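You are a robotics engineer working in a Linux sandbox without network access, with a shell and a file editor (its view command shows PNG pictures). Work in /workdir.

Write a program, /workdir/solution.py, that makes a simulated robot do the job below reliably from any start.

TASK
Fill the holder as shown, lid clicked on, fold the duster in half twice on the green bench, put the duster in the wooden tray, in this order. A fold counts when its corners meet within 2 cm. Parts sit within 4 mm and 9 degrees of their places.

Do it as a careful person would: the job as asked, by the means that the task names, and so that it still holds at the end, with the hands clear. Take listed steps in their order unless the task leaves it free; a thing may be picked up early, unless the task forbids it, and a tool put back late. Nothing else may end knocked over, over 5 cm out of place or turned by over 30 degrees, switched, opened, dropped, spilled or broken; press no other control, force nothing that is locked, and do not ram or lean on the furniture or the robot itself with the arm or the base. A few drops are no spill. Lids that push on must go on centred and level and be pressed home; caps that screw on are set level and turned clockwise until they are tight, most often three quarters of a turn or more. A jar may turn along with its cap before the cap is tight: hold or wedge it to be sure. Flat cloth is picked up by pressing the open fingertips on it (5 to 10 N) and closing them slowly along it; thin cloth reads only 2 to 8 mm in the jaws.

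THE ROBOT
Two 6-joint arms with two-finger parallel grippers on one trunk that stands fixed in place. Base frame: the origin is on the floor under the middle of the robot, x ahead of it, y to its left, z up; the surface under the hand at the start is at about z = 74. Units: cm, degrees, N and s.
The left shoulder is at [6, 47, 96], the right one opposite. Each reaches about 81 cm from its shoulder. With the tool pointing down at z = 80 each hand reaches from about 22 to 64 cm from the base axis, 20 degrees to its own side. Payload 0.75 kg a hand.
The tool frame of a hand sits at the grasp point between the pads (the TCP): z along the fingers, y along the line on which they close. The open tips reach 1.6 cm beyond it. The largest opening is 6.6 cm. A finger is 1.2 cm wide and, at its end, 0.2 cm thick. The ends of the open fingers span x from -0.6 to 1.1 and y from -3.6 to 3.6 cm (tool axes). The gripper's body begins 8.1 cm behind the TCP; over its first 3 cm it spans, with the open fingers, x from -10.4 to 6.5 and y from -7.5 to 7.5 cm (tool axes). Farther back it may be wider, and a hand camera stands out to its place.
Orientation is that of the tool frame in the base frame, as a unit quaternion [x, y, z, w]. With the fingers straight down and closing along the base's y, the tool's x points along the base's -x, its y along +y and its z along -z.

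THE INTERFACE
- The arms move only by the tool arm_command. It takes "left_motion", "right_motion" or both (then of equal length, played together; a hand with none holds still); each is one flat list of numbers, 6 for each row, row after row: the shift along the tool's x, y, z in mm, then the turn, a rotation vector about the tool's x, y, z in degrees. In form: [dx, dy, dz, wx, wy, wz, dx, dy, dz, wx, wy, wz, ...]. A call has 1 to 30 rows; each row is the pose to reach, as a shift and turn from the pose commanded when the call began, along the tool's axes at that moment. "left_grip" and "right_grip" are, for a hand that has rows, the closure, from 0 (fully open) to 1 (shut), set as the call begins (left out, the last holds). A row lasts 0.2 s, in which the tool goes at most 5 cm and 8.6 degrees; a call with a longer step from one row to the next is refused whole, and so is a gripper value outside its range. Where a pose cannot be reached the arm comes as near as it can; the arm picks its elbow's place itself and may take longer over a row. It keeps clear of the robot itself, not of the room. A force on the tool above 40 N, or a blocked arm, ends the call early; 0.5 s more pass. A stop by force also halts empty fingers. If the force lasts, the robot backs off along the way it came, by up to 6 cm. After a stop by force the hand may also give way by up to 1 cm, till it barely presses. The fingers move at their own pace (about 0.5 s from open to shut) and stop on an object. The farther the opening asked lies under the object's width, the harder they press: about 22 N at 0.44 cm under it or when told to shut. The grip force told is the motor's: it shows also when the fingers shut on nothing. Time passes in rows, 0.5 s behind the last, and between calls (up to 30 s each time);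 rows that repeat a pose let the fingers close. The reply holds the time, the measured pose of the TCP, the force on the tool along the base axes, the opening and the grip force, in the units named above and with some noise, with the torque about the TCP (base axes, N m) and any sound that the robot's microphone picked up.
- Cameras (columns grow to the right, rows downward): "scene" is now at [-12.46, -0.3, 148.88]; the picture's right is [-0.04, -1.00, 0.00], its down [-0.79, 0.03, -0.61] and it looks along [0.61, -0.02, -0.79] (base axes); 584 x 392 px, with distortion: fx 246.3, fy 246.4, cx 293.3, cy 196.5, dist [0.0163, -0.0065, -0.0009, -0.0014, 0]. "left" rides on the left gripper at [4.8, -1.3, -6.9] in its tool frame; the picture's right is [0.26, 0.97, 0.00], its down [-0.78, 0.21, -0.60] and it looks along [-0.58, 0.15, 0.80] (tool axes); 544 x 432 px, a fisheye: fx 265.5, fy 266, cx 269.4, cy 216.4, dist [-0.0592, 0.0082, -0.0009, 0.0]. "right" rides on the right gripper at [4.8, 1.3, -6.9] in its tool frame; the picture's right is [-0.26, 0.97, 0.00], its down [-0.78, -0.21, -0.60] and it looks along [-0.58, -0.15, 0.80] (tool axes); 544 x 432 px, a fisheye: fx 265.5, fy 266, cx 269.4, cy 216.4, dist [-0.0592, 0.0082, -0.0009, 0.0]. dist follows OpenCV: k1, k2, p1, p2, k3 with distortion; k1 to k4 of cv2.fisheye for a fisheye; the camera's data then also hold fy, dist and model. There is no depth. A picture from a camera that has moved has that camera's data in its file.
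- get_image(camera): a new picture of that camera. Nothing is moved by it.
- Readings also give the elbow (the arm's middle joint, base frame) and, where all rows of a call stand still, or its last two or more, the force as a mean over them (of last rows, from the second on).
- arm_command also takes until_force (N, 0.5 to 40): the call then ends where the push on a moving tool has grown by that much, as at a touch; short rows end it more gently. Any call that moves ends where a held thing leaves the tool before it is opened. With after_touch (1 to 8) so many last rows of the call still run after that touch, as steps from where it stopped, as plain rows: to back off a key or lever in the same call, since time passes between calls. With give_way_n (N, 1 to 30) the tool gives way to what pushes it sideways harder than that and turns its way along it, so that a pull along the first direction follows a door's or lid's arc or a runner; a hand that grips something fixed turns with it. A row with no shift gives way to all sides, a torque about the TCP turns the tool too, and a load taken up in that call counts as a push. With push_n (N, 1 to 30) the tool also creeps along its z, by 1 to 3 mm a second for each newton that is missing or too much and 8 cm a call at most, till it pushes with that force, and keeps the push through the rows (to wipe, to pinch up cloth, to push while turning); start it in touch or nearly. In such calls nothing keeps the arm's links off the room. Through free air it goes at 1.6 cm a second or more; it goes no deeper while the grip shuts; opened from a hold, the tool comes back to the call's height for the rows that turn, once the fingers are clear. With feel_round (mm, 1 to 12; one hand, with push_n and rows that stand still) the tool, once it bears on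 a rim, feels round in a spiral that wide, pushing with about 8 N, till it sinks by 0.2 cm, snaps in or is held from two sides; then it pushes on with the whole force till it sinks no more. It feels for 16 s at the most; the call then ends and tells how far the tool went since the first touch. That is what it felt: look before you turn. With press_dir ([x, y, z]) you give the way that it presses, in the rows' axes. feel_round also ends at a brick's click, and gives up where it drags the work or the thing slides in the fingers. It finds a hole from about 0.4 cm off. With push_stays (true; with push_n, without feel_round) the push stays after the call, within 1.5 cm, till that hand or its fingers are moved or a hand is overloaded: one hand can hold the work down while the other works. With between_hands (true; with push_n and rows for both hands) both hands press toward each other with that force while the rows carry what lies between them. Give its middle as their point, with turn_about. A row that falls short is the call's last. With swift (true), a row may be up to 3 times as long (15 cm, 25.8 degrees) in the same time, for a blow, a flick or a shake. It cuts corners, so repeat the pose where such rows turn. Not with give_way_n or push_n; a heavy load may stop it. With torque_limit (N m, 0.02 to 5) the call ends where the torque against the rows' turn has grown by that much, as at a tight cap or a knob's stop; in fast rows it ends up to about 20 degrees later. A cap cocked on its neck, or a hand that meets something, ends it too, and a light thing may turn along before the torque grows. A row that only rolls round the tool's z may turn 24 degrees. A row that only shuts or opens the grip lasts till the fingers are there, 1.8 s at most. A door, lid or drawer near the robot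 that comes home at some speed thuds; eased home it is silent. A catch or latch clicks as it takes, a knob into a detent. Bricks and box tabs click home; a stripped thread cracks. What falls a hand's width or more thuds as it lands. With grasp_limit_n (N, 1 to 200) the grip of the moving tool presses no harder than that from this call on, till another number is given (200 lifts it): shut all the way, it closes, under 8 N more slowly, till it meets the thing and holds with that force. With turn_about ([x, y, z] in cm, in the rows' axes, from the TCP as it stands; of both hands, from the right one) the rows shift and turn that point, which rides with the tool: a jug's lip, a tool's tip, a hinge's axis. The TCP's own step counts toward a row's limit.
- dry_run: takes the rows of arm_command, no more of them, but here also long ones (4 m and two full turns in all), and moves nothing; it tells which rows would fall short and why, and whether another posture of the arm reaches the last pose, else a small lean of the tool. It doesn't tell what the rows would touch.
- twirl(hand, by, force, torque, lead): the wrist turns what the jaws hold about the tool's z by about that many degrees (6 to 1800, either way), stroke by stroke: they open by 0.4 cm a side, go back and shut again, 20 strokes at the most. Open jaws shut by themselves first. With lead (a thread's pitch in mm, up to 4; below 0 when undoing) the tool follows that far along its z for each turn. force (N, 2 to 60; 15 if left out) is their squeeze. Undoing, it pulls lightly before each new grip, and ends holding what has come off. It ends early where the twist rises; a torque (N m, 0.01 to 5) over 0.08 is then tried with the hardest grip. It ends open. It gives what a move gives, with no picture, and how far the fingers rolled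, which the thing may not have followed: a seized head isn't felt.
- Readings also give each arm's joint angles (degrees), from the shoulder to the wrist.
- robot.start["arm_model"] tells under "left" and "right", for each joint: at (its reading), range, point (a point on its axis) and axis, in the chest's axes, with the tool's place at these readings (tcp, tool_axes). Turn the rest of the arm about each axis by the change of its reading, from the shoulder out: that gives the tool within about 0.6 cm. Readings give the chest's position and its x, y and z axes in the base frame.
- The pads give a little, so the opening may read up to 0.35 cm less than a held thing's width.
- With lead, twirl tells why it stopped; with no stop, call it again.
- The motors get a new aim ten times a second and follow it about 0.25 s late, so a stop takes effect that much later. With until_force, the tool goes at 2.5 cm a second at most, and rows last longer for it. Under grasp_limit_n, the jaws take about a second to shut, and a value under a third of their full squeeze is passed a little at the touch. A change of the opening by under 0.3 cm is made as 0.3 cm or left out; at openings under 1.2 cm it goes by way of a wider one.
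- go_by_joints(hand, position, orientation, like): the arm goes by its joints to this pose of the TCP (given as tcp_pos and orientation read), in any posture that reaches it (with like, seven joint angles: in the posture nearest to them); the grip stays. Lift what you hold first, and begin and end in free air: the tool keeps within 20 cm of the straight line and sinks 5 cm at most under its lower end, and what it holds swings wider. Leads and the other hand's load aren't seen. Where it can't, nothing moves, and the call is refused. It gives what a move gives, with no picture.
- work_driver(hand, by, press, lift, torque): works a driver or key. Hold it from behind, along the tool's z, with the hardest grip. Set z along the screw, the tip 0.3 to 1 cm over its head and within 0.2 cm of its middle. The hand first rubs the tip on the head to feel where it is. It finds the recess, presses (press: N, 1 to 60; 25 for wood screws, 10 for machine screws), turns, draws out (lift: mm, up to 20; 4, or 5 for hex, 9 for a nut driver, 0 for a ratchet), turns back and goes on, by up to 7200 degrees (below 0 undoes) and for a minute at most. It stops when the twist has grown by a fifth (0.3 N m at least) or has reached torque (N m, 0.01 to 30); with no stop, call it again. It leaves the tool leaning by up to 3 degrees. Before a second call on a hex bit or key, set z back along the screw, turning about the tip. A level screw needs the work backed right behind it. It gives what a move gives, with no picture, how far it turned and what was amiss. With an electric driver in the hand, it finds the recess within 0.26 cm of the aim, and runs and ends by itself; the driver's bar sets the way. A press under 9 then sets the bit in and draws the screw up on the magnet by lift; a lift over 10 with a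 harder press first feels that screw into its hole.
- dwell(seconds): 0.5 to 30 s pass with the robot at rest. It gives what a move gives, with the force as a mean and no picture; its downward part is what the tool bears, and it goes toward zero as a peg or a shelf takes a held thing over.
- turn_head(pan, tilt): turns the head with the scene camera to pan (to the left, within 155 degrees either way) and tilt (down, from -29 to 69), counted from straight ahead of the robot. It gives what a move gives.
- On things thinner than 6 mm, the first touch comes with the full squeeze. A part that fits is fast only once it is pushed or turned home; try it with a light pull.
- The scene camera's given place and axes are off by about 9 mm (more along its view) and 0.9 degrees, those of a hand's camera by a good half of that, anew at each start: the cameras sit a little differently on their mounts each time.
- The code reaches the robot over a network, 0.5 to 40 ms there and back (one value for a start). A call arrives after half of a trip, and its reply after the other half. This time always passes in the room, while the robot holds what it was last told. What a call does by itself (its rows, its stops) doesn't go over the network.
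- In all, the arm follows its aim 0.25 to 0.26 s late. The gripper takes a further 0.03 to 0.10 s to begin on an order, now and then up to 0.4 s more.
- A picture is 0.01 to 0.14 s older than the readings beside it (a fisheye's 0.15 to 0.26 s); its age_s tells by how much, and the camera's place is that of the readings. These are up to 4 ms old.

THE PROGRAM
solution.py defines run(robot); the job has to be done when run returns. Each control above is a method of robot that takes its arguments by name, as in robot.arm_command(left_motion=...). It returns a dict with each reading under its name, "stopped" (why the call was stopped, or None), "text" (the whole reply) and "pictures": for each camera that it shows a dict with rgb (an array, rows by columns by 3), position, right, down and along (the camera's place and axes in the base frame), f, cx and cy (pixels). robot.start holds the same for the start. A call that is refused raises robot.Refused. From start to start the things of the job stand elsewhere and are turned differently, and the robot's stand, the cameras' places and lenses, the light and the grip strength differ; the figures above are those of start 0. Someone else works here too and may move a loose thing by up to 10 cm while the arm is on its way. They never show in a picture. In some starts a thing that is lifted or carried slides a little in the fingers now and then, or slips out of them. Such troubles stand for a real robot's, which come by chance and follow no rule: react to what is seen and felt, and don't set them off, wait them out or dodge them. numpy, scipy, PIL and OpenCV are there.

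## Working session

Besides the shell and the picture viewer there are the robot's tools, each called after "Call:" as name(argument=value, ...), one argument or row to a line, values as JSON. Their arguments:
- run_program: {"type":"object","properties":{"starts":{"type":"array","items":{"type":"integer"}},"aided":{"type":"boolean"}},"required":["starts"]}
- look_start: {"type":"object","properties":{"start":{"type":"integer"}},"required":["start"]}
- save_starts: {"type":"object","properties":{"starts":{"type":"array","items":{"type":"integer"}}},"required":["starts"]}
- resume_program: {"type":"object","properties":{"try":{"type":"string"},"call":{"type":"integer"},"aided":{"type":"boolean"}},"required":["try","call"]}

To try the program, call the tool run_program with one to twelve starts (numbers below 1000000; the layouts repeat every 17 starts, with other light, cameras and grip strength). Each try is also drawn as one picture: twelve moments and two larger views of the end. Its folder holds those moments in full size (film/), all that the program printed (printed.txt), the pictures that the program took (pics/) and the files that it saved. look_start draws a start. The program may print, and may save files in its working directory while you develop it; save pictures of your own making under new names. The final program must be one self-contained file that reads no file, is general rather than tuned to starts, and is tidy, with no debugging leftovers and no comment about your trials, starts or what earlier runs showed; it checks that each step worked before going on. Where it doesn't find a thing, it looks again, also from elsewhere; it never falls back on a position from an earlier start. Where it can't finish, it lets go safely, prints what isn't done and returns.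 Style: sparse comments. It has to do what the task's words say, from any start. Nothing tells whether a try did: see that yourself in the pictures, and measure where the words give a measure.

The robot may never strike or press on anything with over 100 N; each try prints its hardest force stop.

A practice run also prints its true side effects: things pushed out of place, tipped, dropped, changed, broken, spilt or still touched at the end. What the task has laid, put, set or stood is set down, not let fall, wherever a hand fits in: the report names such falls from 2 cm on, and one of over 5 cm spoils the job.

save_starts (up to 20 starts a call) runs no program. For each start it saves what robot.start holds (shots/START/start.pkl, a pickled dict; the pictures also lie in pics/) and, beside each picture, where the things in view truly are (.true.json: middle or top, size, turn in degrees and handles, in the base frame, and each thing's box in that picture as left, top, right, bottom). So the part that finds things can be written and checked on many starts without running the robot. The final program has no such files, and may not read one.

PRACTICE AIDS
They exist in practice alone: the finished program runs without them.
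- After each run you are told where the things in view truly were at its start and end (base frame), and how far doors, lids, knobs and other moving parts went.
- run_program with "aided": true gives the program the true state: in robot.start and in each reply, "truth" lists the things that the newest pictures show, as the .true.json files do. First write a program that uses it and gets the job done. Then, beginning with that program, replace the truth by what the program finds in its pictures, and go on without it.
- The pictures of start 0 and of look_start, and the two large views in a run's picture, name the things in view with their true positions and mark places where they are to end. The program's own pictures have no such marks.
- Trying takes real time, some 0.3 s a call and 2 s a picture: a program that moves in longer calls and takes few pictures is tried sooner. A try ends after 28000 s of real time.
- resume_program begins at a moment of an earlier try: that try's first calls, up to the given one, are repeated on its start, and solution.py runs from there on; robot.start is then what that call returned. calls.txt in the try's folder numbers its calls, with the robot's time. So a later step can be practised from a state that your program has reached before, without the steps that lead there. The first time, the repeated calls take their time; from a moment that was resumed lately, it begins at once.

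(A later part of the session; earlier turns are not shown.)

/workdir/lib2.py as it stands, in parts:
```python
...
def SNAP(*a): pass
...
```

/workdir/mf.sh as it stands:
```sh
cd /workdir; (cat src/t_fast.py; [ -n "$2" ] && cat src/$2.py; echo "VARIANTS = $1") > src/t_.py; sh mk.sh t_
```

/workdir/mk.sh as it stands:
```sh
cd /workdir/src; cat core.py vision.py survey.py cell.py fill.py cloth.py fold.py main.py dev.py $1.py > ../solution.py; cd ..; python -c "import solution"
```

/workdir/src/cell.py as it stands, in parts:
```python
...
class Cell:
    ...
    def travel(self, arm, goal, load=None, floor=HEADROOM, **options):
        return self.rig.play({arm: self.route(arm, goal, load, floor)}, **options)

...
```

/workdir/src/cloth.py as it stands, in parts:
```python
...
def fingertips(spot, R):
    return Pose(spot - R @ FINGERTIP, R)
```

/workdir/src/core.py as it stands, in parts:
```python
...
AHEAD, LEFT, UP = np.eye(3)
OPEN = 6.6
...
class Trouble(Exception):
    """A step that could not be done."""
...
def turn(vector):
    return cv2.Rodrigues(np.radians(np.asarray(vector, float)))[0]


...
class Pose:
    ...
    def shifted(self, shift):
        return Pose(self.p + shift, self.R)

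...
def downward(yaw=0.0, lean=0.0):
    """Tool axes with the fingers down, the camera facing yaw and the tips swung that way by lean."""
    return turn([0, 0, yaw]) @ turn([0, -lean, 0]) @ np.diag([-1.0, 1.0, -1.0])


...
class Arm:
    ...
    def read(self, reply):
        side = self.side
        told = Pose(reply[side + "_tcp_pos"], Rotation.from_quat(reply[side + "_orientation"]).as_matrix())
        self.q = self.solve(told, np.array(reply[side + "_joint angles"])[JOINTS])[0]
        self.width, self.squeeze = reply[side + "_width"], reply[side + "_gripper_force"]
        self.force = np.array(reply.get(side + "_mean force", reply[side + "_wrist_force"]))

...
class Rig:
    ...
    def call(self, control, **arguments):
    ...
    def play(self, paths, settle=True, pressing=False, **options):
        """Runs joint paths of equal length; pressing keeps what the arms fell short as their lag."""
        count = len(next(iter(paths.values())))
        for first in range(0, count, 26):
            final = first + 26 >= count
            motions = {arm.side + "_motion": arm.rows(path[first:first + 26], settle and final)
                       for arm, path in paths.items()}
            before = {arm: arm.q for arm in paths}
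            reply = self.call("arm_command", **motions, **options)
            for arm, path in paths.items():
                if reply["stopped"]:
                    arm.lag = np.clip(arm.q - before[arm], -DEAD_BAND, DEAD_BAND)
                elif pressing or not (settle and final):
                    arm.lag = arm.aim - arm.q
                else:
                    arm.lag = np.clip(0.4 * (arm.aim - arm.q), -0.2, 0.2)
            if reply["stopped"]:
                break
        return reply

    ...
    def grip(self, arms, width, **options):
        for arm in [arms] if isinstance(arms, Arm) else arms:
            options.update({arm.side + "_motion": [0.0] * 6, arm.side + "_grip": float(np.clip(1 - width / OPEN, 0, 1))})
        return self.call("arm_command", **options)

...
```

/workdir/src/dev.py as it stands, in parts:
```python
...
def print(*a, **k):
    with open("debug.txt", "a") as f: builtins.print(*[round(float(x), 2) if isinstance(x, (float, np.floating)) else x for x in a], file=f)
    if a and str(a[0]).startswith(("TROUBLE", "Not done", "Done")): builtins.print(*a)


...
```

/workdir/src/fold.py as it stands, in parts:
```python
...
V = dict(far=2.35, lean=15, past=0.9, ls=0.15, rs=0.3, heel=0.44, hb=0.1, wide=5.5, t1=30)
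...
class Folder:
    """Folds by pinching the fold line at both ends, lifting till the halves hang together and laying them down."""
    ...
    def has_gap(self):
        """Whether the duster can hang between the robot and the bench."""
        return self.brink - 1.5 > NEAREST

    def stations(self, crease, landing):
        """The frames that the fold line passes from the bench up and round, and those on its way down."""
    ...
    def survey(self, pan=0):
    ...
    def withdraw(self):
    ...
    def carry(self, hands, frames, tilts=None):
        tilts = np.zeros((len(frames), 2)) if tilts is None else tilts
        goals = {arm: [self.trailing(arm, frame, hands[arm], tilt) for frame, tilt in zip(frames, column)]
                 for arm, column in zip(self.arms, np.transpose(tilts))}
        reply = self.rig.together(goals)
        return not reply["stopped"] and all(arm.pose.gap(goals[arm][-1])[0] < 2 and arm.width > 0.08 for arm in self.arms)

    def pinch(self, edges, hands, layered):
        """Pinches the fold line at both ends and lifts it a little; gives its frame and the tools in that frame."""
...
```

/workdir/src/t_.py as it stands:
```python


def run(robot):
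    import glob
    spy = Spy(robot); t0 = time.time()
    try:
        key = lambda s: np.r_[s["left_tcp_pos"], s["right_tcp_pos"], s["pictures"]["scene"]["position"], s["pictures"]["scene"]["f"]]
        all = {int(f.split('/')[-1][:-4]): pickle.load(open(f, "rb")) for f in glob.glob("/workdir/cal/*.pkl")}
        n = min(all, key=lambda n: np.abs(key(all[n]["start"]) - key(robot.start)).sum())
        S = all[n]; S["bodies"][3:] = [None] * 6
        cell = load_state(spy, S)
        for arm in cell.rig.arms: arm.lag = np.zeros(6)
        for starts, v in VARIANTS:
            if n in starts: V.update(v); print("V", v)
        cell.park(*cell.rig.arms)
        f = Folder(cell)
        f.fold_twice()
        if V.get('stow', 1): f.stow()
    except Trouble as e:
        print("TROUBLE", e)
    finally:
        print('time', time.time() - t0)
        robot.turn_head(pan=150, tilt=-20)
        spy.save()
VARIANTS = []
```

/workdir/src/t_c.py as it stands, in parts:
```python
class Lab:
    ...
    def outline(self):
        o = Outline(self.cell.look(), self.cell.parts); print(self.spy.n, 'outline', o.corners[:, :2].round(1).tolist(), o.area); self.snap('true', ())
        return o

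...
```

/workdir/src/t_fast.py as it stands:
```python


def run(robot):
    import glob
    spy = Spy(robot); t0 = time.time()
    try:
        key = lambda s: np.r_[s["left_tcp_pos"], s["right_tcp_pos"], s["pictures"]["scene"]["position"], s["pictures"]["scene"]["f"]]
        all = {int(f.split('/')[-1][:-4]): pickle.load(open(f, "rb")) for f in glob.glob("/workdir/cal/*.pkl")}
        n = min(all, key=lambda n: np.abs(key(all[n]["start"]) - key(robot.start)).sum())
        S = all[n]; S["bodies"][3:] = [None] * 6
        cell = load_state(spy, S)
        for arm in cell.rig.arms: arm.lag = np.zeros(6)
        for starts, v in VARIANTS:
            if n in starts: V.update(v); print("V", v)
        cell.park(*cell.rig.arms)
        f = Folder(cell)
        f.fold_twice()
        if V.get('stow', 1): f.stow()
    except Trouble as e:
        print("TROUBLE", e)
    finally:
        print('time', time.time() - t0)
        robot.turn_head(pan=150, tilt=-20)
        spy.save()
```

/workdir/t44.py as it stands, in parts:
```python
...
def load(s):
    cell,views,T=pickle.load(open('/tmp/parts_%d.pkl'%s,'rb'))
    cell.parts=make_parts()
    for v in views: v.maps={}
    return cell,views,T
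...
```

View /workdir/pics/a.png

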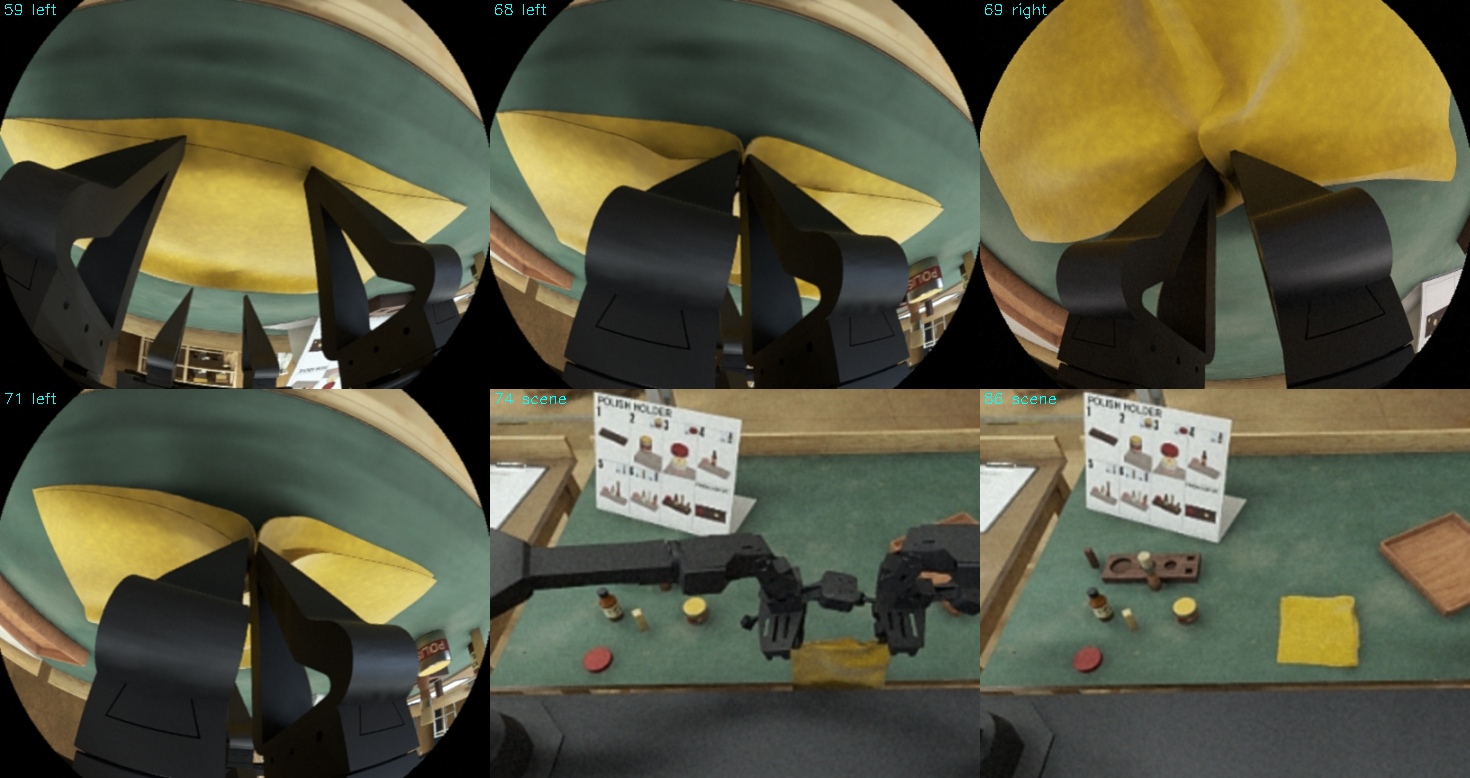

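```bash
cd /workdir; cat > t92.py <<'E'
import sys,pickle,cv2,numpy as np,re
# rows: runs; cols: right pinched, left lifted, scene hanging (crop), scene laid (crop), right before tow
o=[]
for d in sys.argv[1:]:
    d='/workdir/runs/'+d.replace('_','_start'); L=pickle.load(open(d+'/log.pkl','rb'))['log']; T=open(d+'/debug.txt').read().split('\n')
    nh=[int(l.split()[0]) for l in T if 'hanging' in l and 'ALL' in l][-1]; npi=[int(l.split()[0]) for l in T if 'pinched' in l][-1]
    ims=[(i+1,l[1]['camera']) for i,l in enumerate(L) if l[0]=='get_image']
    nl=[n for n,c in ims if n>nh and c=='scene'][0]; nr=[n for n,c in ims if n>nh and c=='right'][0]
    res=[l for l in T if 'outline' in l and 'ALL' in l][0]
    row=[]
    for n in (npi,nh,nl,nr):
        c,p=list(L[n-1][2]['pictures'].items())[0]; im=p['rgb'][:,:,::-1]
        if c=='scene': im=cv2.resize(im[212:284,275:365],(375,300),interpolation=2)
        else: im=cv2.resize(im,(375,300),interpolation=3)
        row.append(im.copy())
    cv2.putText(row[2],d[-11:]+res.split('c3')[1].split('ALL')[0][10:],(3,14),0,.42,(255,255,0),1)
    o.append(np.hstack(row))
cv2.imwrite('/workdir/pics/a.png',np.vstack(o))
E
python t92.py 130_8 130_42 130_9 130_36
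```

```text
(no output)
```

View /workdir/pics/a.png

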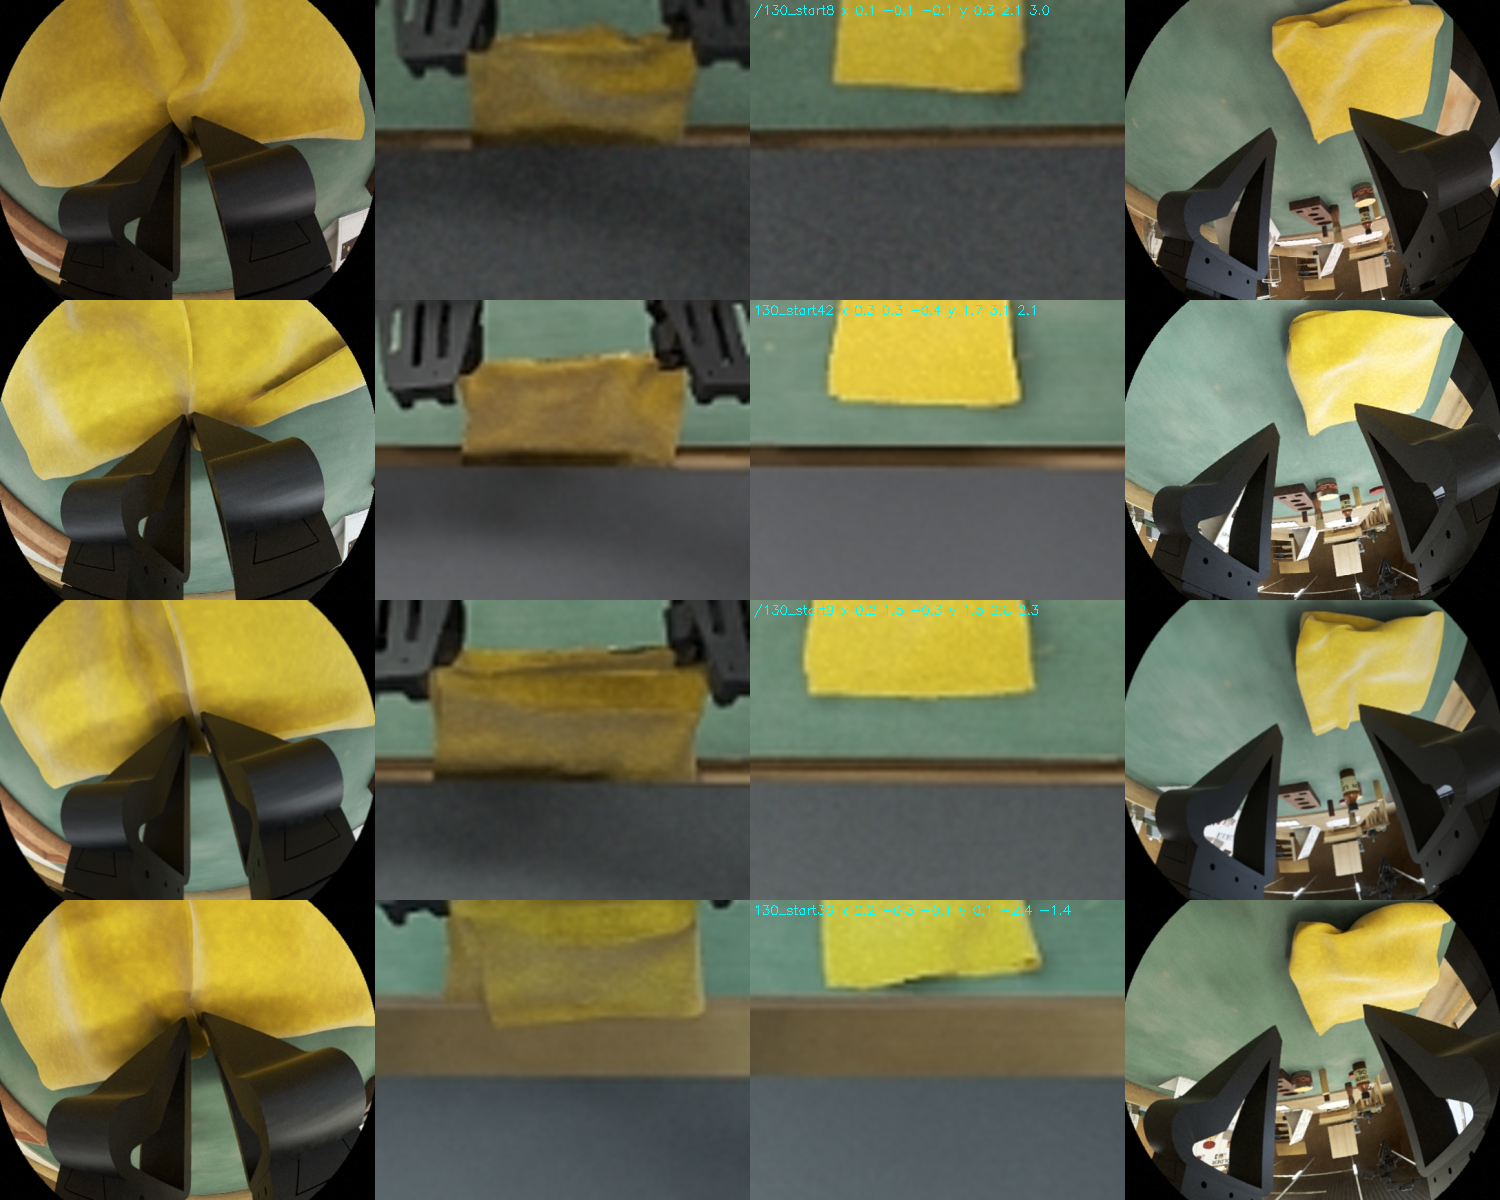

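```bash
cd /workdir; cat > src/y3.py <<'E'

_fold = Folder.fold
def fold(self, edges, landing, hands, layered):
    if not layered: return _fold(self, edges, landing, hands, layered)
    crease, hands = self.pinch(edges, hands, layered)
    up, down = self.stations(crease, landing)
    self.carry(hands, up[1:])
    SNAP(self, "hanging", ("left", "right", "scene"))
    base = np.outer([0.3, 0.7, 1, 1, 1], (25, 15)) if self.has_gap() else np.linspace((45, 45), (25, 15), len(down))
    fade = (1, 1, 0.6, 0.25, 0)
    for i, c in enumerate(V['cycles']):
        H = {a: hands[a].shifted(s * c.get('spread', 0) / 2 * LEFT) for a, s in zip(self.arms, (1, -1))}
        D = [d @ Pose((0, c.get('side', 0) * k, 0), turn([0, 0, c.get('yaw', 0) * k]) @ turn([c.get('roll', 0) * min(1, k + 0.3), 0, 0])) for d, k in zip(down, fade)]
        try:
            if c.get('shake'):
                self.carry(H, up[-1:])
                m = {}
                for a in self.arms:
                    v = np.array(c['shake']) @ a.pose.R * 10
                    m[a.side + '_motion'] = [float(x) for x in [*v, 0, 0, 0, *-v, 0, 0, 0] * 5 + [0] * 18]
                self.rig.call('arm_command', **m)
            self.carry(H, D[:1], base[:1]); self.carry(H, D[1:], base[1:])
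            SNAP(self, "laid %s" % str(c).replace(' ', '').replace("'", ''), ("left",) if i else ("left", "right"))
        except NoWay as e: print('NOWAY', c)
        if i < len(V['cycles']) - 1:
            self.carry(hands, down[-2::-1] + up[-1:], np.r_[base[-2::-1], [[0, 0]]])
    self.rig.grip(self.arms, 3.3)
    self.carry(hands, [down[-1] @ Pose((1, 0, 4))])
    self.withdraw(); self.survey()
    c = self.outline.corners
    for arm, pose in ((self.left, fingertips(c[0] + (0.5, 0, 3), downward(-60, 35))), (self.left, fingertips(c[0] + (1, 0, 6), downward(-45, 0)))):
        try:
            self.rig.grip(arm, OPEN); self.cell.travel(arm, pose, floor=82); SNAP(self, 'view', (arm.side,))
        except Trouble as e: print('noview', e)
    raise Trouble('end')
Folder.fold = fold
E
sh mf.sh "[((0,2,3,4,8,9,12,13,34,36,38,42), dict(stow=0, cycles=[{}, dict(side=3), dict(roll=10), dict(yaw=15), dict(spread=-2), dict(shake=(0,1.5,0)), dict(spread=1.2), {}]))]" y3
```

```text
(no output)
```

Call:
run_program(
  starts=[0,3,4,8,9,12,13,34,38,42],
  aided=true,
)

```text
start 0: the program ran to its end; ended at 309 s after 149 calls; force stops 0; side effects: none; picture: runs/131_start0/film.png
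truly, at the start (base frame, cm): polish tin middle [42.6, 28.0, 76.1], turned -127.0 degrees; lemon oil bottle middle [49.0, 45.1, 78.7], turned 162.0 degrees; round wax brush middle [49.6, 22.2, 79.6], turned -173.0 degrees; pale filler stick middle [43.6, 42.2, 77.1], turned 76.0 degrees; dark filler stick middle [29.1, 27.3, 77.1], turned -91.0 degrees; red lid middle [39.0, 18.1, 74.6], turned 103.0 degrees; duster middle [49.1, -3.8, 74.0], its own corners [[31.6, 14.1, 74.1], [31.5, -20.2, 74.1], [65.7, -21.0, 74.1], [65.8, 13.4, 74.1]], 100% lying open; green bench top [65.0, -3.0, 74.0], turned -90.0 degrees; wooden tray top [45.5, -36.4, 74.5], turned -105.0 degrees; wooden tray middle [45.5, -36.4, 75.5], turned -105.0 degrees; leaflet middle [80.7, 25.6, 87.3], turned -107.0 degrees
truly, at the end (base frame, cm): polish tin middle [42.6, 28.0, 76.1], turned -127.0 degrees; round wax brush middle [49.6, 22.2, 79.6], turned -173.0 degrees; red lid middle [39.0, 18.1, 74.6], turned 103.0 degrees; duster middle [37.7, -8.7, 75.1], its own corners [[27.3, -7.7, 74.1], [35.9, 3.3, 74.2], [34.6, 3.4, 74.1], [26.8, -6.3, 74.1]], 26% lying open; green bench top [65.0, -3.0, 74.0], turned -90.0 degrees; wooden tray top [45.5, -36.4, 74.5], turned -105.0 degrees; wooden tray middle [45.5, -36.4, 75.5], turned -105.0 degrees
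TROUBLE end

start 3: the program ran to its end; ended at 291 s after 135 calls; force stops 0; side effects: none; picture: runs/131_start3/film.png
truly, at the start (base frame, cm): polish tin middle [36.4, 29.0, 76.1], turned -5.0 degrees; lemon oil bottle middle [26.7, 48.6, 78.7], turned 24.0 degrees; round wax brush middle [24.7, 40.5, 79.6], turned -137.0 degrees; pale filler stick middle [30.2, 33.5, 77.1], turned -83.0 degrees; dark filler stick middle [39.6, 57.8, 77.1], turned -53.0 degrees; red lid middle [27.3, 26.4, 74.6], turned 106.0 degrees; duster middle [39.9, 1.3, 74.0], its own corners [[20.8, 17.4, 74.1], [24.1, -16.8, 74.1], [58.1, -14.1, 74.1], [54.8, 20.0, 74.1]], 100% lying open; green bench top [60.0, 2.0, 74.0], turned -90.0 degrees; wooden tray middle [47.4, -35.8, 75.5], turned -75.0 degrees
truly, at the end (base frame, cm): duster middle [37.0, -7.9, 74.5], its own corners [[30.1, -0.8, 74.1], [31.1, 2.4, 74.2], [29.3, 2.4, 74.1], [29.3, -1.0, 74.2]], 29% lying open; green bench top [60.0, 2.0, 74.0], turned -90.0 degrees; wooden tray top [47.4, -35.8, 74.5], turned -75.0 degrees; wooden tray middle [47.4, -35.8, 75.5], turned -75.0 degrees
TROUBLE end

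start 4: the program ran to its end; ended at 249 s after 113 calls; force stops 0; side effects: none; picture: runs/131_start4/film.png
truly, at the start (base frame, cm): polish tin middle [45.1, 20.2, 76.1], turned 174.0 degrees; lemon oil bottle middle [28.2, 36.7, 78.7], turned 114.0 degrees; round wax brush middle [55.0, 48.4, 79.6], turned 48.0 degrees; pale filler stick middle [42.3, 38.7, 77.1], turned -110.0 degrees; dark filler stick middle [47.3, 27.7, 77.1], turned 65.0 degrees; red lid middle [36.2, 23.6, 74.6], turned 104.0 degrees; duster middle [43.7, -6.0, 74.0], its own corners [[26.7, 12.4, 74.1], [25.7, -22.0, 74.1], [59.9, -23.5, 74.1], [60.7, 10.7, 74.1]], 100% lying open; green bench top [65.0, -3.0, 74.0], turned -90.0 degrees; wooden tray top [55.1, -39.1, 74.5], turned -94.0 degrees
truly, at the end (base frame, cm): polish tin middle [45.1, 20.2, 76.1], turned 174.0 degrees; dark filler stick middle [47.3, 27.7, 77.1], turned 65.0 degrees; red lid middle [36.2, 23.6, 74.6], turned 104.0 degrees; duster middle [36.9, -7.8, 74.7], its own corners [[29.6, 1.1, 74.1], [29.4, 0.2, 74.4], [28.5, 0.3, 74.2], [28.7, -0.6, 74.2]], 27% lying open; green bench top [65.0, -3.0, 74.0], turned -90.0 degrees; wooden tray top [55.1, -39.1, 74.5], turned -94.0 degrees; wooden tray middle [55.1, -39.1, 75.5], turned -94.0 degrees
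TROUBLE end

start 8: the program ran to its end; ended at 173 s after 90 calls; force stops 0; side effects: duster is still touched; picture: runs/131_start8/film.png
truly, at the start (base frame, cm): polish tin middle [40.7, 20.7, 76.1], turned -104.0 degrees; lemon oil bottle middle [41.3, 39.5, 78.7], turned -97.0 degrees; round wax brush middle [49.6, 29.5, 79.6], turned 103.0 degrees; pale filler stick middle [37.8, 32.3, 77.1], turned 117.0 degrees; dark filler stick middle [56.9, 46.0, 77.1], turned -82.0 degrees; red lid middle [29.5, 40.2, 74.6], turned 76.0 degrees; duster middle [47.6, -4.9, 74.0], its own corners [[30.5, 13.4, 74.1], [29.7, -20.9, 74.1], [63.8, -22.4, 74.1], [64.6, 11.8, 74.1]], 100% lying open; green bench top [65.0, -3.0, 74.0], turned -90.0 degrees; wooden tray top [55.9, -43.3, 74.5], turned -63.0 degrees
truly, at the end (base frame, cm): duster middle [43.8, 17.0, 82.2], its own corners [[48.3, 13.4, 74.1], [43.4, 23.9, 77.4], [37.8, 24.5, 80.9], [41.7, 23.9, 79.6]], 12% lying open; green bench top [65.0, -3.0, 74.0], turned -90.0 degrees; wooden tray middle [55.9, -43.3, 75.5], turned -63.0 degrees; leaflet middle [81.4, 31.8, 87.3], turned -111.0 degrees
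TROUBLE the duster lies rumpled

start 9: the program ran to its end; ended at 273 s after 122 calls; force stops 0; side effects: none; picture: runs/131_start9/film.png
truly, at the start (base frame, cm): polish tin middle [40.1, 29.4, 76.1], turned 36.0 degrees; lemon oil bottle middle [41.5, 17.8, 78.7], turned 180.0 degrees; round wax brush middle [41.0, 39.8, 79.6], turned -85.0 degrees; pale filler stick middle [32.5, 30.5, 77.1], turned -55.0 degrees; dark filler stick middle [47.7, 43.1, 77.1], turned 42.0 degrees; red lid middle [41.7, 47.8, 74.6], turned 80.0 degrees; duster middle [44.3, -3.4, 74.0], its own corners [[25.5, 13.2, 74.1], [28.0, -21.1, 74.1], [62.2, -19.3, 74.1], [59.7, 15.0, 74.1]], 100% lying open; green bench top [65.0, -3.0, 74.0], turned -90.0 degrees; wooden tray top [55.9, -44.2, 74.5], turned -75.0 degrees
truly, at the end (base frame, cm): lemon oil bottle middle [41.5, 17.8, 78.7], turned 180.0 degrees; duster middle [35.4, -12.1, 74.6], its own corners [[29.8, 2.5, 74.1], [29.5, 0.9, 74.3], [22.7, -17.5, 74.9], [25.5, -25.3, 74.1]], 39% lying open; green bench top [65.0, -3.0, 74.0], turned -90.0 degrees; wooden tray top [55.9, -44.2, 74.5], turned -75.0 degrees; wooden tray middle [55.9, -44.2, 75.5], turned -75.0 degrees
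TROUBLE end

start 12: the program ran to its end; ended at 267 s after 119 calls; force stops 0; side effects: none; picture: runs/131_start12/film.png
truly, at the start (base frame, cm): polish tin middle [27.4, 36.7, 76.1], turned -134.0 degrees; lemon oil bottle middle [26.7, 26.8, 78.7], turned 75.0 degrees; round wax brush middle [38.6, 44.1, 79.6], turned 120.0 degrees; pale filler stick middle [32.4, 51.0, 77.1], turned -79.0 degrees; dark filler stick middle [37.2, 35.7, 77.1], turned 15.0 degrees; red lid middle [31.7, 19.6, 74.6], turned 16.0 degrees; duster middle [40.2, -0.9, 74.0], its own corners [[23.2, 17.5, 74.1], [22.2, -16.9, 74.1], [56.4, -18.5, 74.1], [57.2, 15.8, 74.1]], 100% lying open; green bench top [60.0, -3.0, 74.0], turned -90.0 degrees; wooden tray top [51.3, -44.4, 74.5], turned -96.0 degrees
truly, at the end (base frame, cm): red lid middle [31.7, 19.6, 74.6], turned 16.0 degrees; duster middle [36.9, -7.8, 74.4], its own corners [[30.3, 2.0, 74.1], [30.5, 1.7, 74.3], [28.0, -0.6, 74.2], [28.2, -0.5, 74.1]], 28% lying open; green bench top [60.0, -3.0, 74.0], turned -90.0 degrees; wooden tray top [51.3, -44.4, 74.5], turned -96.0 degrees; wooden tray middle [51.3, -44.4, 75.5], turned -96.0 degrees
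TROUBLE end

start 13: the program ran to its end; ended at 259 s after 114 calls; force stops 0; side effects: none; picture: runs/131_start13/film.png
truly, at the start (base frame, cm): polish tin middle [45.0, 33.1, 76.1], turned -153.0 degrees; lemon oil bottle middle [44.9, 61.3, 78.7], turned 135.0 degrees; round wax brush middle [48.6, 40.9, 79.6], turned -35.0 degrees; pale filler stick middle [49.1, 54.9, 77.1], turned -142.0 degrees; dark filler stick middle [36.3, 27.8, 77.1], turned -67.0 degrees; red lid middle [33.7, 49.2, 74.6], turned 39.0 degrees; duster middle [43.5, 4.9, 74.0], its own corners [[26.9, 23.7, 74.1], [25.1, -10.6, 74.1], [59.2, -13.1, 74.1], [61.0, 21.2, 74.1]], 100% lying open; green bench top [65.0, 7.0, 74.0], turned -90.0 degrees; wooden tray top [48.6, -33.5, 74.5], turned -78.0 degrees; wooden tray middle [48.6, -33.5, 75.5], turned -78.0 degrees
truly, at the end (base frame, cm): duster middle [37.1, -8.1, 74.7], its own corners [[28.8, -0.6, 74.1], [29.1, 0.0, 74.2], [28.3, -0.1, 74.1], [28.6, -2.0, 74.2]], 27% lying open; green bench top [65.0, 7.0, 74.0], turned -90.0 degrees; wooden tray top [48.6, -33.5, 74.5], turned -78.0 degrees; wooden tray middle [48.6, -33.5, 75.5], turned -78.0 degrees
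TROUBLE end

start 34: the program ran to its end; ended at 267 s after 118 calls; force stops 0; side effects: none; picture: runs/131_start34/film.png
truly, at the start (base frame, cm): polish tin middle [42.6, 28.0, 76.1], turned -127.0 degrees; lemon oil bottle middle [49.0, 45.1, 78.7], turned 162.0 degrees; round wax brush middle [49.6, 22.2, 79.6], turned -173.0 degrees; pale filler stick middle [43.6, 42.2, 77.1], turned 76.0 degrees; dark filler stick middle [29.1, 27.3, 77.1], turned -91.0 degrees; red lid middle [39.0, 18.1, 74.6], turned 103.0 degrees; duster middle [49.1, -3.8, 74.0], its own corners [[31.6, 14.1, 74.1], [31.5, -20.2, 74.1], [65.7, -21.0, 74.1], [65.8, 13.4, 74.1]], 100% lying open; green bench top [65.0, -3.0, 74.0], turned -90.0 degrees; wooden tray top [45.5, -36.4, 74.5], turned -105.0 degrees; leaflet middle [80.7, 25.6, 87.3], turned -107.0 degrees
truly, at the end (base frame, cm): polish tin middle [42.6, 28.0, 76.1], turned -127.0 degrees; round wax brush middle [49.6, 22.2, 79.6], turned -173.0 degrees; red lid middle [39.0, 18.1, 74.6], turned 103.0 degrees; duster middle [38.0, -8.8, 74.5], its own corners [[30.5, -0.8, 74.1], [30.1, -0.6, 74.7], [30.3, 1.2, 74.1], [30.6, -1.5, 74.2]], 29% lying open; green bench top [65.0, -3.0, 74.0], turned -90.0 degrees; wooden tray top [45.5, -36.4, 74.5], turned -105.0 degrees; wooden tray middle [45.5, -36.4, 75.5], turned -105.0 degrees
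TROUBLE end

start 38: the program ran to its end; ended at 266 s after 124 calls; force stops 0; side effects: none; picture: runs/131_start38/film.png
truly, at the start (base frame, cm): polish tin middle [45.1, 20.2, 76.1], turned 174.0 degrees; lemon oil bottle middle [28.3, 36.7, 78.7], turned 114.0 degrees; round wax brush middle [55.0, 48.4, 79.6], turned 48.0 degrees; pale filler stick middle [42.3, 38.7, 77.1], turned -110.0 degrees; dark filler stick middle [47.3, 27.7, 77.1], turned 65.0 degrees; red lid middle [36.2, 23.6, 74.6], turned 104.0 degrees; duster middle [43.7, -6.0, 74.0], its own corners [[26.7, 12.4, 74.1], [25.7, -22.0, 74.1], [59.9, -23.6, 74.1], [60.7, 10.7, 74.1]], 100% lying open; green bench top [65.0, -3.0, 74.0], turned -90.0 degrees; wooden tray top [55.1, -39.1, 74.5], turned -94.0 degrees
truly, at the end (base frame, cm): polish tin middle [45.1, 20.2, 76.1], turned 174.0 degrees; red lid middle [36.2, 23.6, 74.6], turned 104.0 degrees; duster middle [37.2, -8.7, 74.3], its own corners [[30.0, 1.1, 74.1], [30.1, -0.1, 74.6], [29.2, -0.5, 74.2], [29.4, -0.9, 74.1]], 27% lying open; green bench top [65.0, -3.0, 74.0], turned -90.0 degrees; wooden tray top [55.1, -39.1, 74.5], turned -94.0 degrees; wooden tray middle [55.1, -39.1, 75.5], turned -94.0 degrees
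TROUBLE end

start 42: the program ran to its end; ended at 256 s after 118 calls; force stops 0; side effects: none; picture: runs/131_start42/film.png
truly, at the start (base frame, cm): polish tin middle [40.7, 20.7, 76.1], turned -104.0 degrees; lemon oil bottle middle [41.3, 39.5, 78.7], turned -97.0 degrees; round wax brush middle [49.6, 29.5, 79.6], turned 103.0 degrees; pale filler stick middle [37.8, 32.3, 77.1], turned 117.0 degrees; dark filler stick middle [56.9, 46.0, 77.1], turned -82.0 degrees; red lid middle [29.5, 40.2, 74.6], turned 76.0 degrees; duster middle [47.6, -4.9, 74.0], its own corners [[30.5, 13.4, 74.1], [29.7, -20.9, 74.1], [63.8, -22.4, 74.1], [64.6, 11.9, 74.1]], 100% lying open; green bench top [65.0, -3.0, 74.0], turned -90.0 degrees; wooden tray top [55.9, -43.3, 74.5], turned -63.0 degrees
truly, at the end (base frame, cm): polish tin middle [40.7, 20.7, 76.1], turned -104.0 degrees; duster middle [37.0, -8.7, 74.5], its own corners [[29.3, 0.1, 74.1], [29.5, -0.5, 74.3], [28.4, -0.3, 74.1], [29.0, -1.8, 74.1]], 27% lying open; green bench top [65.0, -3.0, 74.0], turned -90.0 degrees; wooden tray top [55.9, -43.3, 74.5], turned -63.0 degrees; wooden tray middle [55.9, -43.3, 75.5], turned -63.0 degrees
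TROUBLE end
```

```bash
cd /workdir; for s in 0 3 4 8 9 12 13 34 38 42; do echo == $s; grep -h "heel\|hanging.*ALL\|laid\|AGAIN\|SETB\|NOWAY\|noview\|pinched.*c0 -\?[0-9]\.\|outline.*ALL" runs/131_start$s/debug.txt | cut -c1-120; done
```

```text
== 0
  heel [-0.82 -1.16] [0.75 0.75] 0.29
  heel [-1.18 -1.5 ] [0.35 0.35] 0.28
76 pinched c3 33.4 15.7 c0 0.1 0.9 c1-2 0.2 0.1 c2 -4.7 -32.7 w 0.0 0.13
  AGAIN ['left'] 0.0 0.13
  heel [-0.41 -0.56] [0.38 0.62] 0.3
86 pinched c3 33.5 15.9 c0 -0.3 0.6 c1-2 0.5 -1.1 c2 -6.6 -28.3 w 0.55 0.08
  AGAIN ['right'] 0.26 0.05
96 pinched c3 35.1 13.7 c0 -0.5 0.5 c1-2 0.3 -0.5 c2 -8.3 -27.0 w 0.26 0.26
103 hanging c3 24.4 -6.1 x -0.9 -6.8 -4.5 y -1.9 7.7 8.0 z 0.7 7.9 6.6 ALL 13.4 w 0.23 0.21
107 laid {} c3 26.8 -6.4 x 0.6 8.9 7.6 y -1.1 9.2 9.1 ALL 13.2
111 laid {side:3} c3 27.6 -7.9 x 0.2 8.6 7.3 y -0.4 11.3 11.4 ALL 14.4
115 laid {roll:10} c3 27.7 -7.7 x 0.4 8.8 7.6 y -1.5 11.0 11.2 ALL 15.1
119 laid {yaw:15} c3 27.7 -9.1 x 0.8 8.6 7.4 y -1.7 11.1 11.4 ALL 14.9
123 laid {spread:-2} c3 27.4 -8.6 x 0.4 9.1 7.8 y -0.8 11.1 11.5 ALL 14.7
129 laid {shake:(0,1.5,0)} c3 27.5 -8.3 x 0.2 8.7 7.2 y -0.5 11.4 11.5 ALL 14.6
133 laid {spread:1.2} c3 27.4 -7.6 x 0.6 8.4 7.0 y -0.9 11.1 11.1 ALL 14.3
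137 laid {} c3 26.8 -6.3 x 0.5 9.5 8.0 y -1.4 9.4 9.6 ALL 14.1
144 outline area 307 ext 16.5 15.7 c3 26.8 -6.3 x 0.5 9.1 7.8 y -1.4 9.6 9.7 ALL 14.0
noview the left hand can't reach [34.4  4.1 80.3]
== 3
  heel [-0.54 -0.84] [0.75 0.75] 0.13
  heel [-0.98 -1.25] [0.26 0.34] 0.15
63 pinched c3 28.9 11.2 c0 -0.2 0.9 c1-2 -0.2 0.6 c2 0.4 -30.2 w 0.5 0.0
  AGAIN ['right'] 0.5 0.0
74 pinched c3 30.2 11.4 c0 -0.2 0.6 c1-2 -0.1 0.4 c2 -2.2 -30.2 w 0.22 0.88
81 hanging c3 22.5 -1.0 x 0.1 -2.7 -1.8 y 0.1 3.1 2.7 z 0.2 1.6 0.1 ALL 4.4 w 0.2 0.16
85 laid {} c3 29.0 -1.5 x 1.6 1.5 0 y 1.2 3.8 3.7 ALL 4.1
90 laid {side:3} c3 29.8 -0.2 x 1.5 1.9 0.2 y 0.7 3.1 3.2 ALL 3.6
95 laid {roll:10} c3 29.7 -0.5 x 1.3 1.6 -0.1 y 1.1 3.2 3.3 ALL 3.6
100 laid {yaw:15} c3 29.7 -1.0 x 0.9 1.4 -0.3 y 0.5 3.2 3.1 ALL 3.5
105 laid {spread:-2} c3 21.0 -1.9 x 0.5 0.8 0 y 0.4 3.6 2.9 z 0 2.2 0.1 ALL 4.3
112 laid {shake:(0,1.5,0)} c3 29.3 -1.3 x 1.0 1.8 0 y 0.8 3.7 3.5 ALL 4.1
117 laid {spread:1.2} c3 29.4 -0.9 x 1.1 1.4 -0.3 y 0.3 3.5 3.7 ALL 3.8
122 laid {} c3 29.3 -1.0 x 0.8 1.8 0 y 0.2 3.3 3.4 ALL 3.8
130 outline area 344 ext 18.3 16.7 c3 29.3 -1.0 x 0.8 1.8 0 y 0.2 3.4 3.4 ALL 3.8
noview the left hand can't reach [29.9  3.1 80.8]
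== 4
  heel [-1.05 -1.35] [0.5 0.5] 0.3
59 pinched c3 29.8 10 c0 -0.3 0.6 c1-2 0.1 0.4 c2 0.1 -30.1 w 0.38 0.32
66 hanging c3 22.5 0.5 x 0.7 -1.9 -1.9 y 0.4 -1.4 -1.1 ALL 3.2 w 0.35 0.19
70 laid {} c3 28.8 -0.2 x 0.6 0.3 -0.2 y 1.0 0 0.3 ALL 1.2
74 laid {side:3} c3 28.9 -0.2 x 0.6 0.3 -0.2 y 1.3 0.1 0.5 ALL 1.4
78 laid {roll:10} c3 28.9 0.2 x 0.7 0.5 -0.2 y 1.3 0.1 0.3 ALL 1.5
82 laid {yaw:15} c3 28.5 -0.6 x 0.8 0.5 -0.3 y 1.5 0.3 0.5 ALL 1.7
86 laid {spread:-2} c3 28.5 -0.9 x 1.1 0.6 -0.3 y 2.2 0.3 0.3 ALL 2.5
92 laid {shake:(0,1.5,0)} c3 28.9 -0.4 x 1.0 0.8 -0.1 y 1.8 0.7 0.8 ALL 2.1
96 laid {spread:1.2} c3 28.0 -0.9 x 0.9 0.8 -0.2 y 1.6 0.7 0.8 ALL 1.8
100 laid {} c3 28.7 -0.6 x 0.9 0.7 -0.2 y 1.7 0.8 0.9 ALL 1.9
108 outline area 318 ext 18.1 16.1 c3 28.7 -0.6 x 0.9 0.7 -0.2 y 1.7 0.8 0.9 ALL 1.9
noview the left hand can't reach [28.9  1.1 80.3]
== 8
  heel [-1.19 -1.5 ] [0.3 0.3] 0.04
67 pinched c3 29.8 9.6 c0 0.2 0.8 c1-2 0.2 0.4 c2 -1.2 -30.1 w 0.26 0.2
74 hanging c3 22.5 -2.2 x 0.1 -3.2 -3.3 y -0.6 1.3 2.0 z 0.1 0.6 0.1 ALL 4.3 w 0.26 0.2
78 laid {} c3 28.6 -2.4 x 0 0.2 -0.1 y -0.2 2.4 3.0 ALL 3.2
82 laid {side:3} c3 29.3 -2.1 x 0.1 0.4 0.1 y 0.1 2.5 3.4 ALL 3.4
  SETBACK the left hand can't reach [42.4 -1.3 80.1]
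89 outline area 294 ext 26.9 8.0 c3 41.6 23.9 x 6.7 1.7 -3.9 y -10.5 0 0.6 z -5.5 -2.2 1.3 ALL 16.8
== 9
  AGAIN ['right'] 0.2 0.0
  heel [-1.09 -0.61] [-1.09 -0.61] 0.11
68 pinched c3 30.2 9.3 c0 -0.1 4.5 c1-2 -11.8 8.0 c2 6.3 -33.1 w 0.2 0.73
75 hanging c3 25.6 -18.3 x -4.2 -4.9 -5.5 y 19.1 17.6 0.6 z 2.1 2.1 -2.1 ALL 19.7 w 0.18 0.18
79 laid {} c3 24.7 -22.7 c0 3.6 23.8 c1-2 5.9 17.4 c2 -2.1 5.5
83 laid {side:3} c3 24.6 -23.9 c0 4.0 25.3 c1-2 5.6 18.4 c2 -1.6 5.8
87 laid {roll:10} c3 25.2 -25.2 c0 4.4 27.6 c1-2 6.8 20.4 c2 -2.5 5.9
91 laid {yaw:15} c3 27.8 -21.7 c0 1.3 23.4 c1-2 6.2 21.0 c2 -5.3 1.3
95 laid {spread:-2} c3 24.8 -23.3 c0 5.2 25.9 c1-2 8.1 18.3 c2 -3.0 6.4
101 laid {shake:(0,1.5,0)} c3 24.4 -24.0 c0 5.2 26.3 c1-2 7.1 17.7 c2 -2.1 7.2
105 laid {spread:1.2} c3 25.2 -25.6 c0 3.8 27.9 c1-2 6.6 18.6 c2 -3.1 7.7
109 laid {} c3 25.4 -25.3 c0 4.3 27.8 c1-2 6.8 18.6 c2 -2.8 7.6
noview the left hand can't reach [30.1  2.9 80.8]
== 12
  heel [-0.9  -1.16] [0.55 0.55] 0.28
65 hanging c3 21.7 0.2 x 0 -1.2 -1.0 y 0.6 -0.5 -1.2 z 0.3 0.5 -0.3 ALL 2.1 w 0.35 0.19
69 laid {} c3 28.5 -0.1 x 0.9 0.3 -0.7 y 1.4 0.8 -0.2 ALL 2.3
74 laid {side:3} c3 28.5 -0.1 x 1.2 0.7 -0.6 y 1.8 1.0 -0.2 ALL 2.7
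79 laid {roll:10} c3 28.2 -0.4 x 1.8 0.7 -0.5 y 2.5 1.0 -0.1 ALL 3.5
84 laid {yaw:15} c3 28.1 -0.7 x 1.2 1.1 -0.5 y 2.0 1.4 -0.1 ALL 2.7
89 laid {spread:-2} c3 27.6 -0.5 x 2.6 1.8 -0.1 y 3.2 1.8 0.1 ALL 4.1
96 laid {shake:(0,1.5,0)} c3 27.2 -1.0 x 1.8 1.7 -0.1 y 2.6 1.8 -0.1 ALL 3.3
101 laid {spread:1.2} c3 27.5 -0.8 x 2.1 2.5 -0.1 y 2.6 2.1 0 ALL 3.4
106 laid {} c3 28.2 -0.5 x 2.1 2.6 -0.1 y 2.5 2.2 -0.1 ALL 3.5
114 outline area 335 ext 17.7 16.3 c3 28.2 -0.5 x 2.1 2.3 -0.2 y 2.5 2.2 -0.1 ALL 3.5
noview the left hand can't reach [30.6  2.1 78.5]
== 13
  heel [-1.3  -1.59] [0.3 0.3] 0.01
59 pinched c3 27.4 13.0 c0 0.1 1.2 c1-2 0.3 0.5 c2 0.2 -29.9 w 0.73 0.17
66 hanging c3 21.2 0.2 x -0.2 -1.7 -1.1 y 1.1 0.2 -0.2 z 0.4 1.1 0.1 ALL 2.0 w 0.26 0.17
70 laid {} c3 28.6 0.2 x 0.7 0.9 0.1 y 1.4 0.4 0.2 ALL 1.6
74 laid {side:3} c3 28.5 0.1 x 0.7 0.9 0.1 y 1.6 0.4 0 ALL 1.7
78 laid {roll:10} c3 29.2 0.6 x 0.8 0.9 0.1 y 1.7 0.3 0.2 ALL 1.9
82 laid {yaw:15} c3 28.4 -0.7 x 0.7 0.8 0 y 1.9 0.9 0.6 ALL 2.0
86 laid {spread:-2} c3 28.1 -0.7 x 1.3 1.1 0 y 2.4 1.1 0.6 ALL 2.7
92 laid {shake:(0,1.5,0)} c3 28.5 -1.4 x 0.4 0.9 -0.1 y 1.6 1.7 1.5 ALL 1.9
96 laid {spread:1.2} c3 28.6 -1.9 x 0.2 0.5 -0.3 y 1.4 1.9 1.9 ALL 2.0
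100 laid {} c3 28.6 -2.0 x 0.2 0.5 -0.3 y 1.4 2.0 1.9 ALL 2.1
109 outline area 323 ext 17.9 16.3 c3 28.6 -2.0 x 0.2 0.5 -0.3 y 1.4 2.0 1.9 ALL 2.1
noview the left hand can't reach [28.4 -0.4 78.5]
== 34
  heel [-1.21 -1.55] [0.25 0.25] 0.28
70 hanging c3 22.0 -2.5 x 0.3 -1.3 0.1 y 0.3 0.1 2.0 ALL 2.4 w 0.19 0.19
74 laid {} c3 30.2 -2.0 x -0.1 -0.7 -0.4 y 0.3 0.9 2.6 ALL 2.6
78 laid {side:3} c3 30.2 -1.9 x 0 -0.5 -0.3 y 0.9 0.2 2.0 z -0.1 0.6 -0.1 ALL 2.0
82 laid {roll:10} c3 30.3 -1.6 x 0 -0.4 -0.3 y 0.8 0 1.8 ALL 1.9
86 laid {yaw:15} c3 30.2 -1.9 x 0 -0.8 -0.6 y 0.8 0.7 2.6 ALL 2.7
90 laid {spread:-2} c3 21.7 -3.3 x 0.1 -0.4 -0.1 y 0.7 0.4 2.1 ALL 2.1
97 laid {shake:(0,1.5,0)} c3 30.1 -1.8 x 0 -0.5 -0.3 y 1.1 0.5 2.2 ALL 2.2
101 laid {spread:1.2} c3 30 -1.7 x -0.2 -0.6 -0.3 y 0.4 0.6 2.4 ALL 2.4
105 laid {} c3 30.6 -1.5 x -0.1 -0.4 -0.3 y 0.7 0.9 2.7 z -0.1 0.6 -0.1 ALL 2.7
113 outline area 325 ext 17.7 16.7 c3 30.6 -1.5 x -0.1 -0.5 -0.3 y 0.7 0.9 2.7 z -0.1 0.5 -0.1 ALL 2.7
noview the left hand can't reach [30.1  1.9 80.8]
== 38
  heel [-0.7  -0.89] [0.75 0.75] 0.28
  heel [-1.04 -1.24] [0.31 0.39] 0.28
71 pinched c3 29.6 9.9 c0 0.1 1.2 c1-2 -0.1 0.6 c2 -0.5 -29.8 w 0.23 0.2
78 hanging c3 21.3 -0.1 x 0 -2.3 -0.9 y 0.4 -0.8 -1.1 z 0.3 1.1 -0.1 ALL 2.7 w 0.26 0.19
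82 laid {} c3 29.0 -0.3 x 0.5 0.7 -0.1 y 0.9 0.3 -0.2 ALL 1.3
86 laid {side:3} c3 29.3 0 x 0.5 0.6 -0.2 y 1.1 -0.3 -0.8 z -0.1 0.5 0 ALL 2.0
90 laid {roll:10} c3 29.7 -0.3 x 0.8 0.8 0 y 2.1 1.1 0.9 ALL 2.2
94 laid {yaw:15} c3 29.2 -1.4 x 0.9 0.7 -0.2 y 2.6 1.3 0.9 ALL 2.8
98 laid {spread:-2} c3 29.2 -0.8 x 1.0 1.1 -0.1 y 2.4 1.5 1.4 ALL 2.6
104 laid {shake:(0,1.5,0)} c3 29.4 -0.8 x 0.8 0.8 -0.2 y 2.3 0.8 0.4 ALL 2.4
108 laid {spread:1.2} c3 29.0 -0.8 x 0.7 0.8 -0.3 y 1.8 0.7 0.4 ALL 1.9
112 laid {} c3 29.4 -0.9 x 0.6 0.7 -0.3 y 2.0 0.8 0.4 z 0 0.5 0.1 ALL 2.1
119 outline area 317 ext 16.7 16.6 c3 29.4 -0.9 x 0.6 0.7 -0.2 y 2.0 0.8 0.4 z 0 0.5 0.1 ALL 2.1
noview the left hand can't reach [30.1  1.6 80.3]
== 42
  heel [-0.69 -1.01] [0.65 0.65] 0.06
63 pinched c3 29.8 10 c0 -0.3 0.7 c1-2 0.1 0.2 c2 -0.6 -30.2 w 0.25 0.18
70 hanging c3 21.8 -0.3 x 1.1 -2.1 -1.6 y 1.2 0.1 -0.6 z 0.2 0.8 -0.2 ALL 3.4 w 0.28 0.18
74 laid {} c3 29.2 0.1 x 0.6 0.7 -0.3 y 1.6 0.3 -0.4 ALL 2.2
78 laid {side:3} c3 29.4 0.4 x 0.5 0.7 -0.3 y 1.4 0.1 -0.4 z -0.1 0.6 0 ALL 2.0
82 laid {roll:10} c3 29.7 0.6 x 0.6 0.6 -0.3 y 1.4 -0.1 -0.4 z -0.1 0.5 0 ALL 2.0
86 laid {yaw:15} c3 29.1 -0.4 x 0.6 0.5 -0.3 y 1.7 -0.1 -0.4 ALL 2.3
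90 laid {spread:-2} c3 21.1 -0.5 x 0 -1.2 -1.3 y 1.6 0.2 -0.1 z 0.8 1.3 -0.1 ALL 2.3
97 laid {shake:(0,1.5,0)} c3 29.3 0 x 0.7 0.6 -0.5 y 1.8 0 -0.3 z 0 0.6 0.1 ALL 2.4
101 laid {spread:1.2} c3 29.0 -1.6 x 0.2 0.4 -0.5 y 1.3 1.2 1.3 ALL 1.4
105 laid {} c3 29.0 -1.8 x 0.3 0.6 -0.5 y 1.9 1.3 1.5 ALL 1.9
113 outline area 328 ext 17.5 16.9 c3 29.0 -1.8 x 0.3 0.5 -0.6 y 1.9 1.3 1.5 ALL 1.9
noview the left hand can't reach [28.6  0.6 80.3]
```

```bash
cd /workdir; cat > t93.py <<'E'
import sys,pickle,cv2,numpy as np,re
o=[]
for d in sys.argv[1:]:
    d='/workdir/runs/'+d.replace('_','_start'); L=pickle.load(open(d+'/log.pkl','rb'))['log']; T=open(d+'/debug.txt').read().split('\n')
    nh=[int(l.split()[0]) for l in T if 'hanging' in l and 'ALL' in l][-1]; nl=[int(l.split()[0]) for l in T if 'laid' in l][0]
    nv=[int(l.split()[0]) for l in T if ' view' in l][:1]
    row=[]
    for n in [nh-2,nh-1,nl]+nv:
        c,p=list(L[n-1][2]['pictures'].items())[0]; im=p['rgb'][:,:,::-1]
        im=cv2.resize(im,(480,381),interpolation=3); cv2.putText(im,d[-7:]+' %d %s'%(n,c),(3,14),0,.5,(255,255,0),1)
        row.append(im.copy())
    while len(row)<4: row.append(row[0]*0)
    o.append(np.hstack(row))
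cv2.imwrite('/workdir/pics/a.png',np.vstack(o))
E
python t93.py 131_4 131_8 131_34
```

```text
(no output)
```

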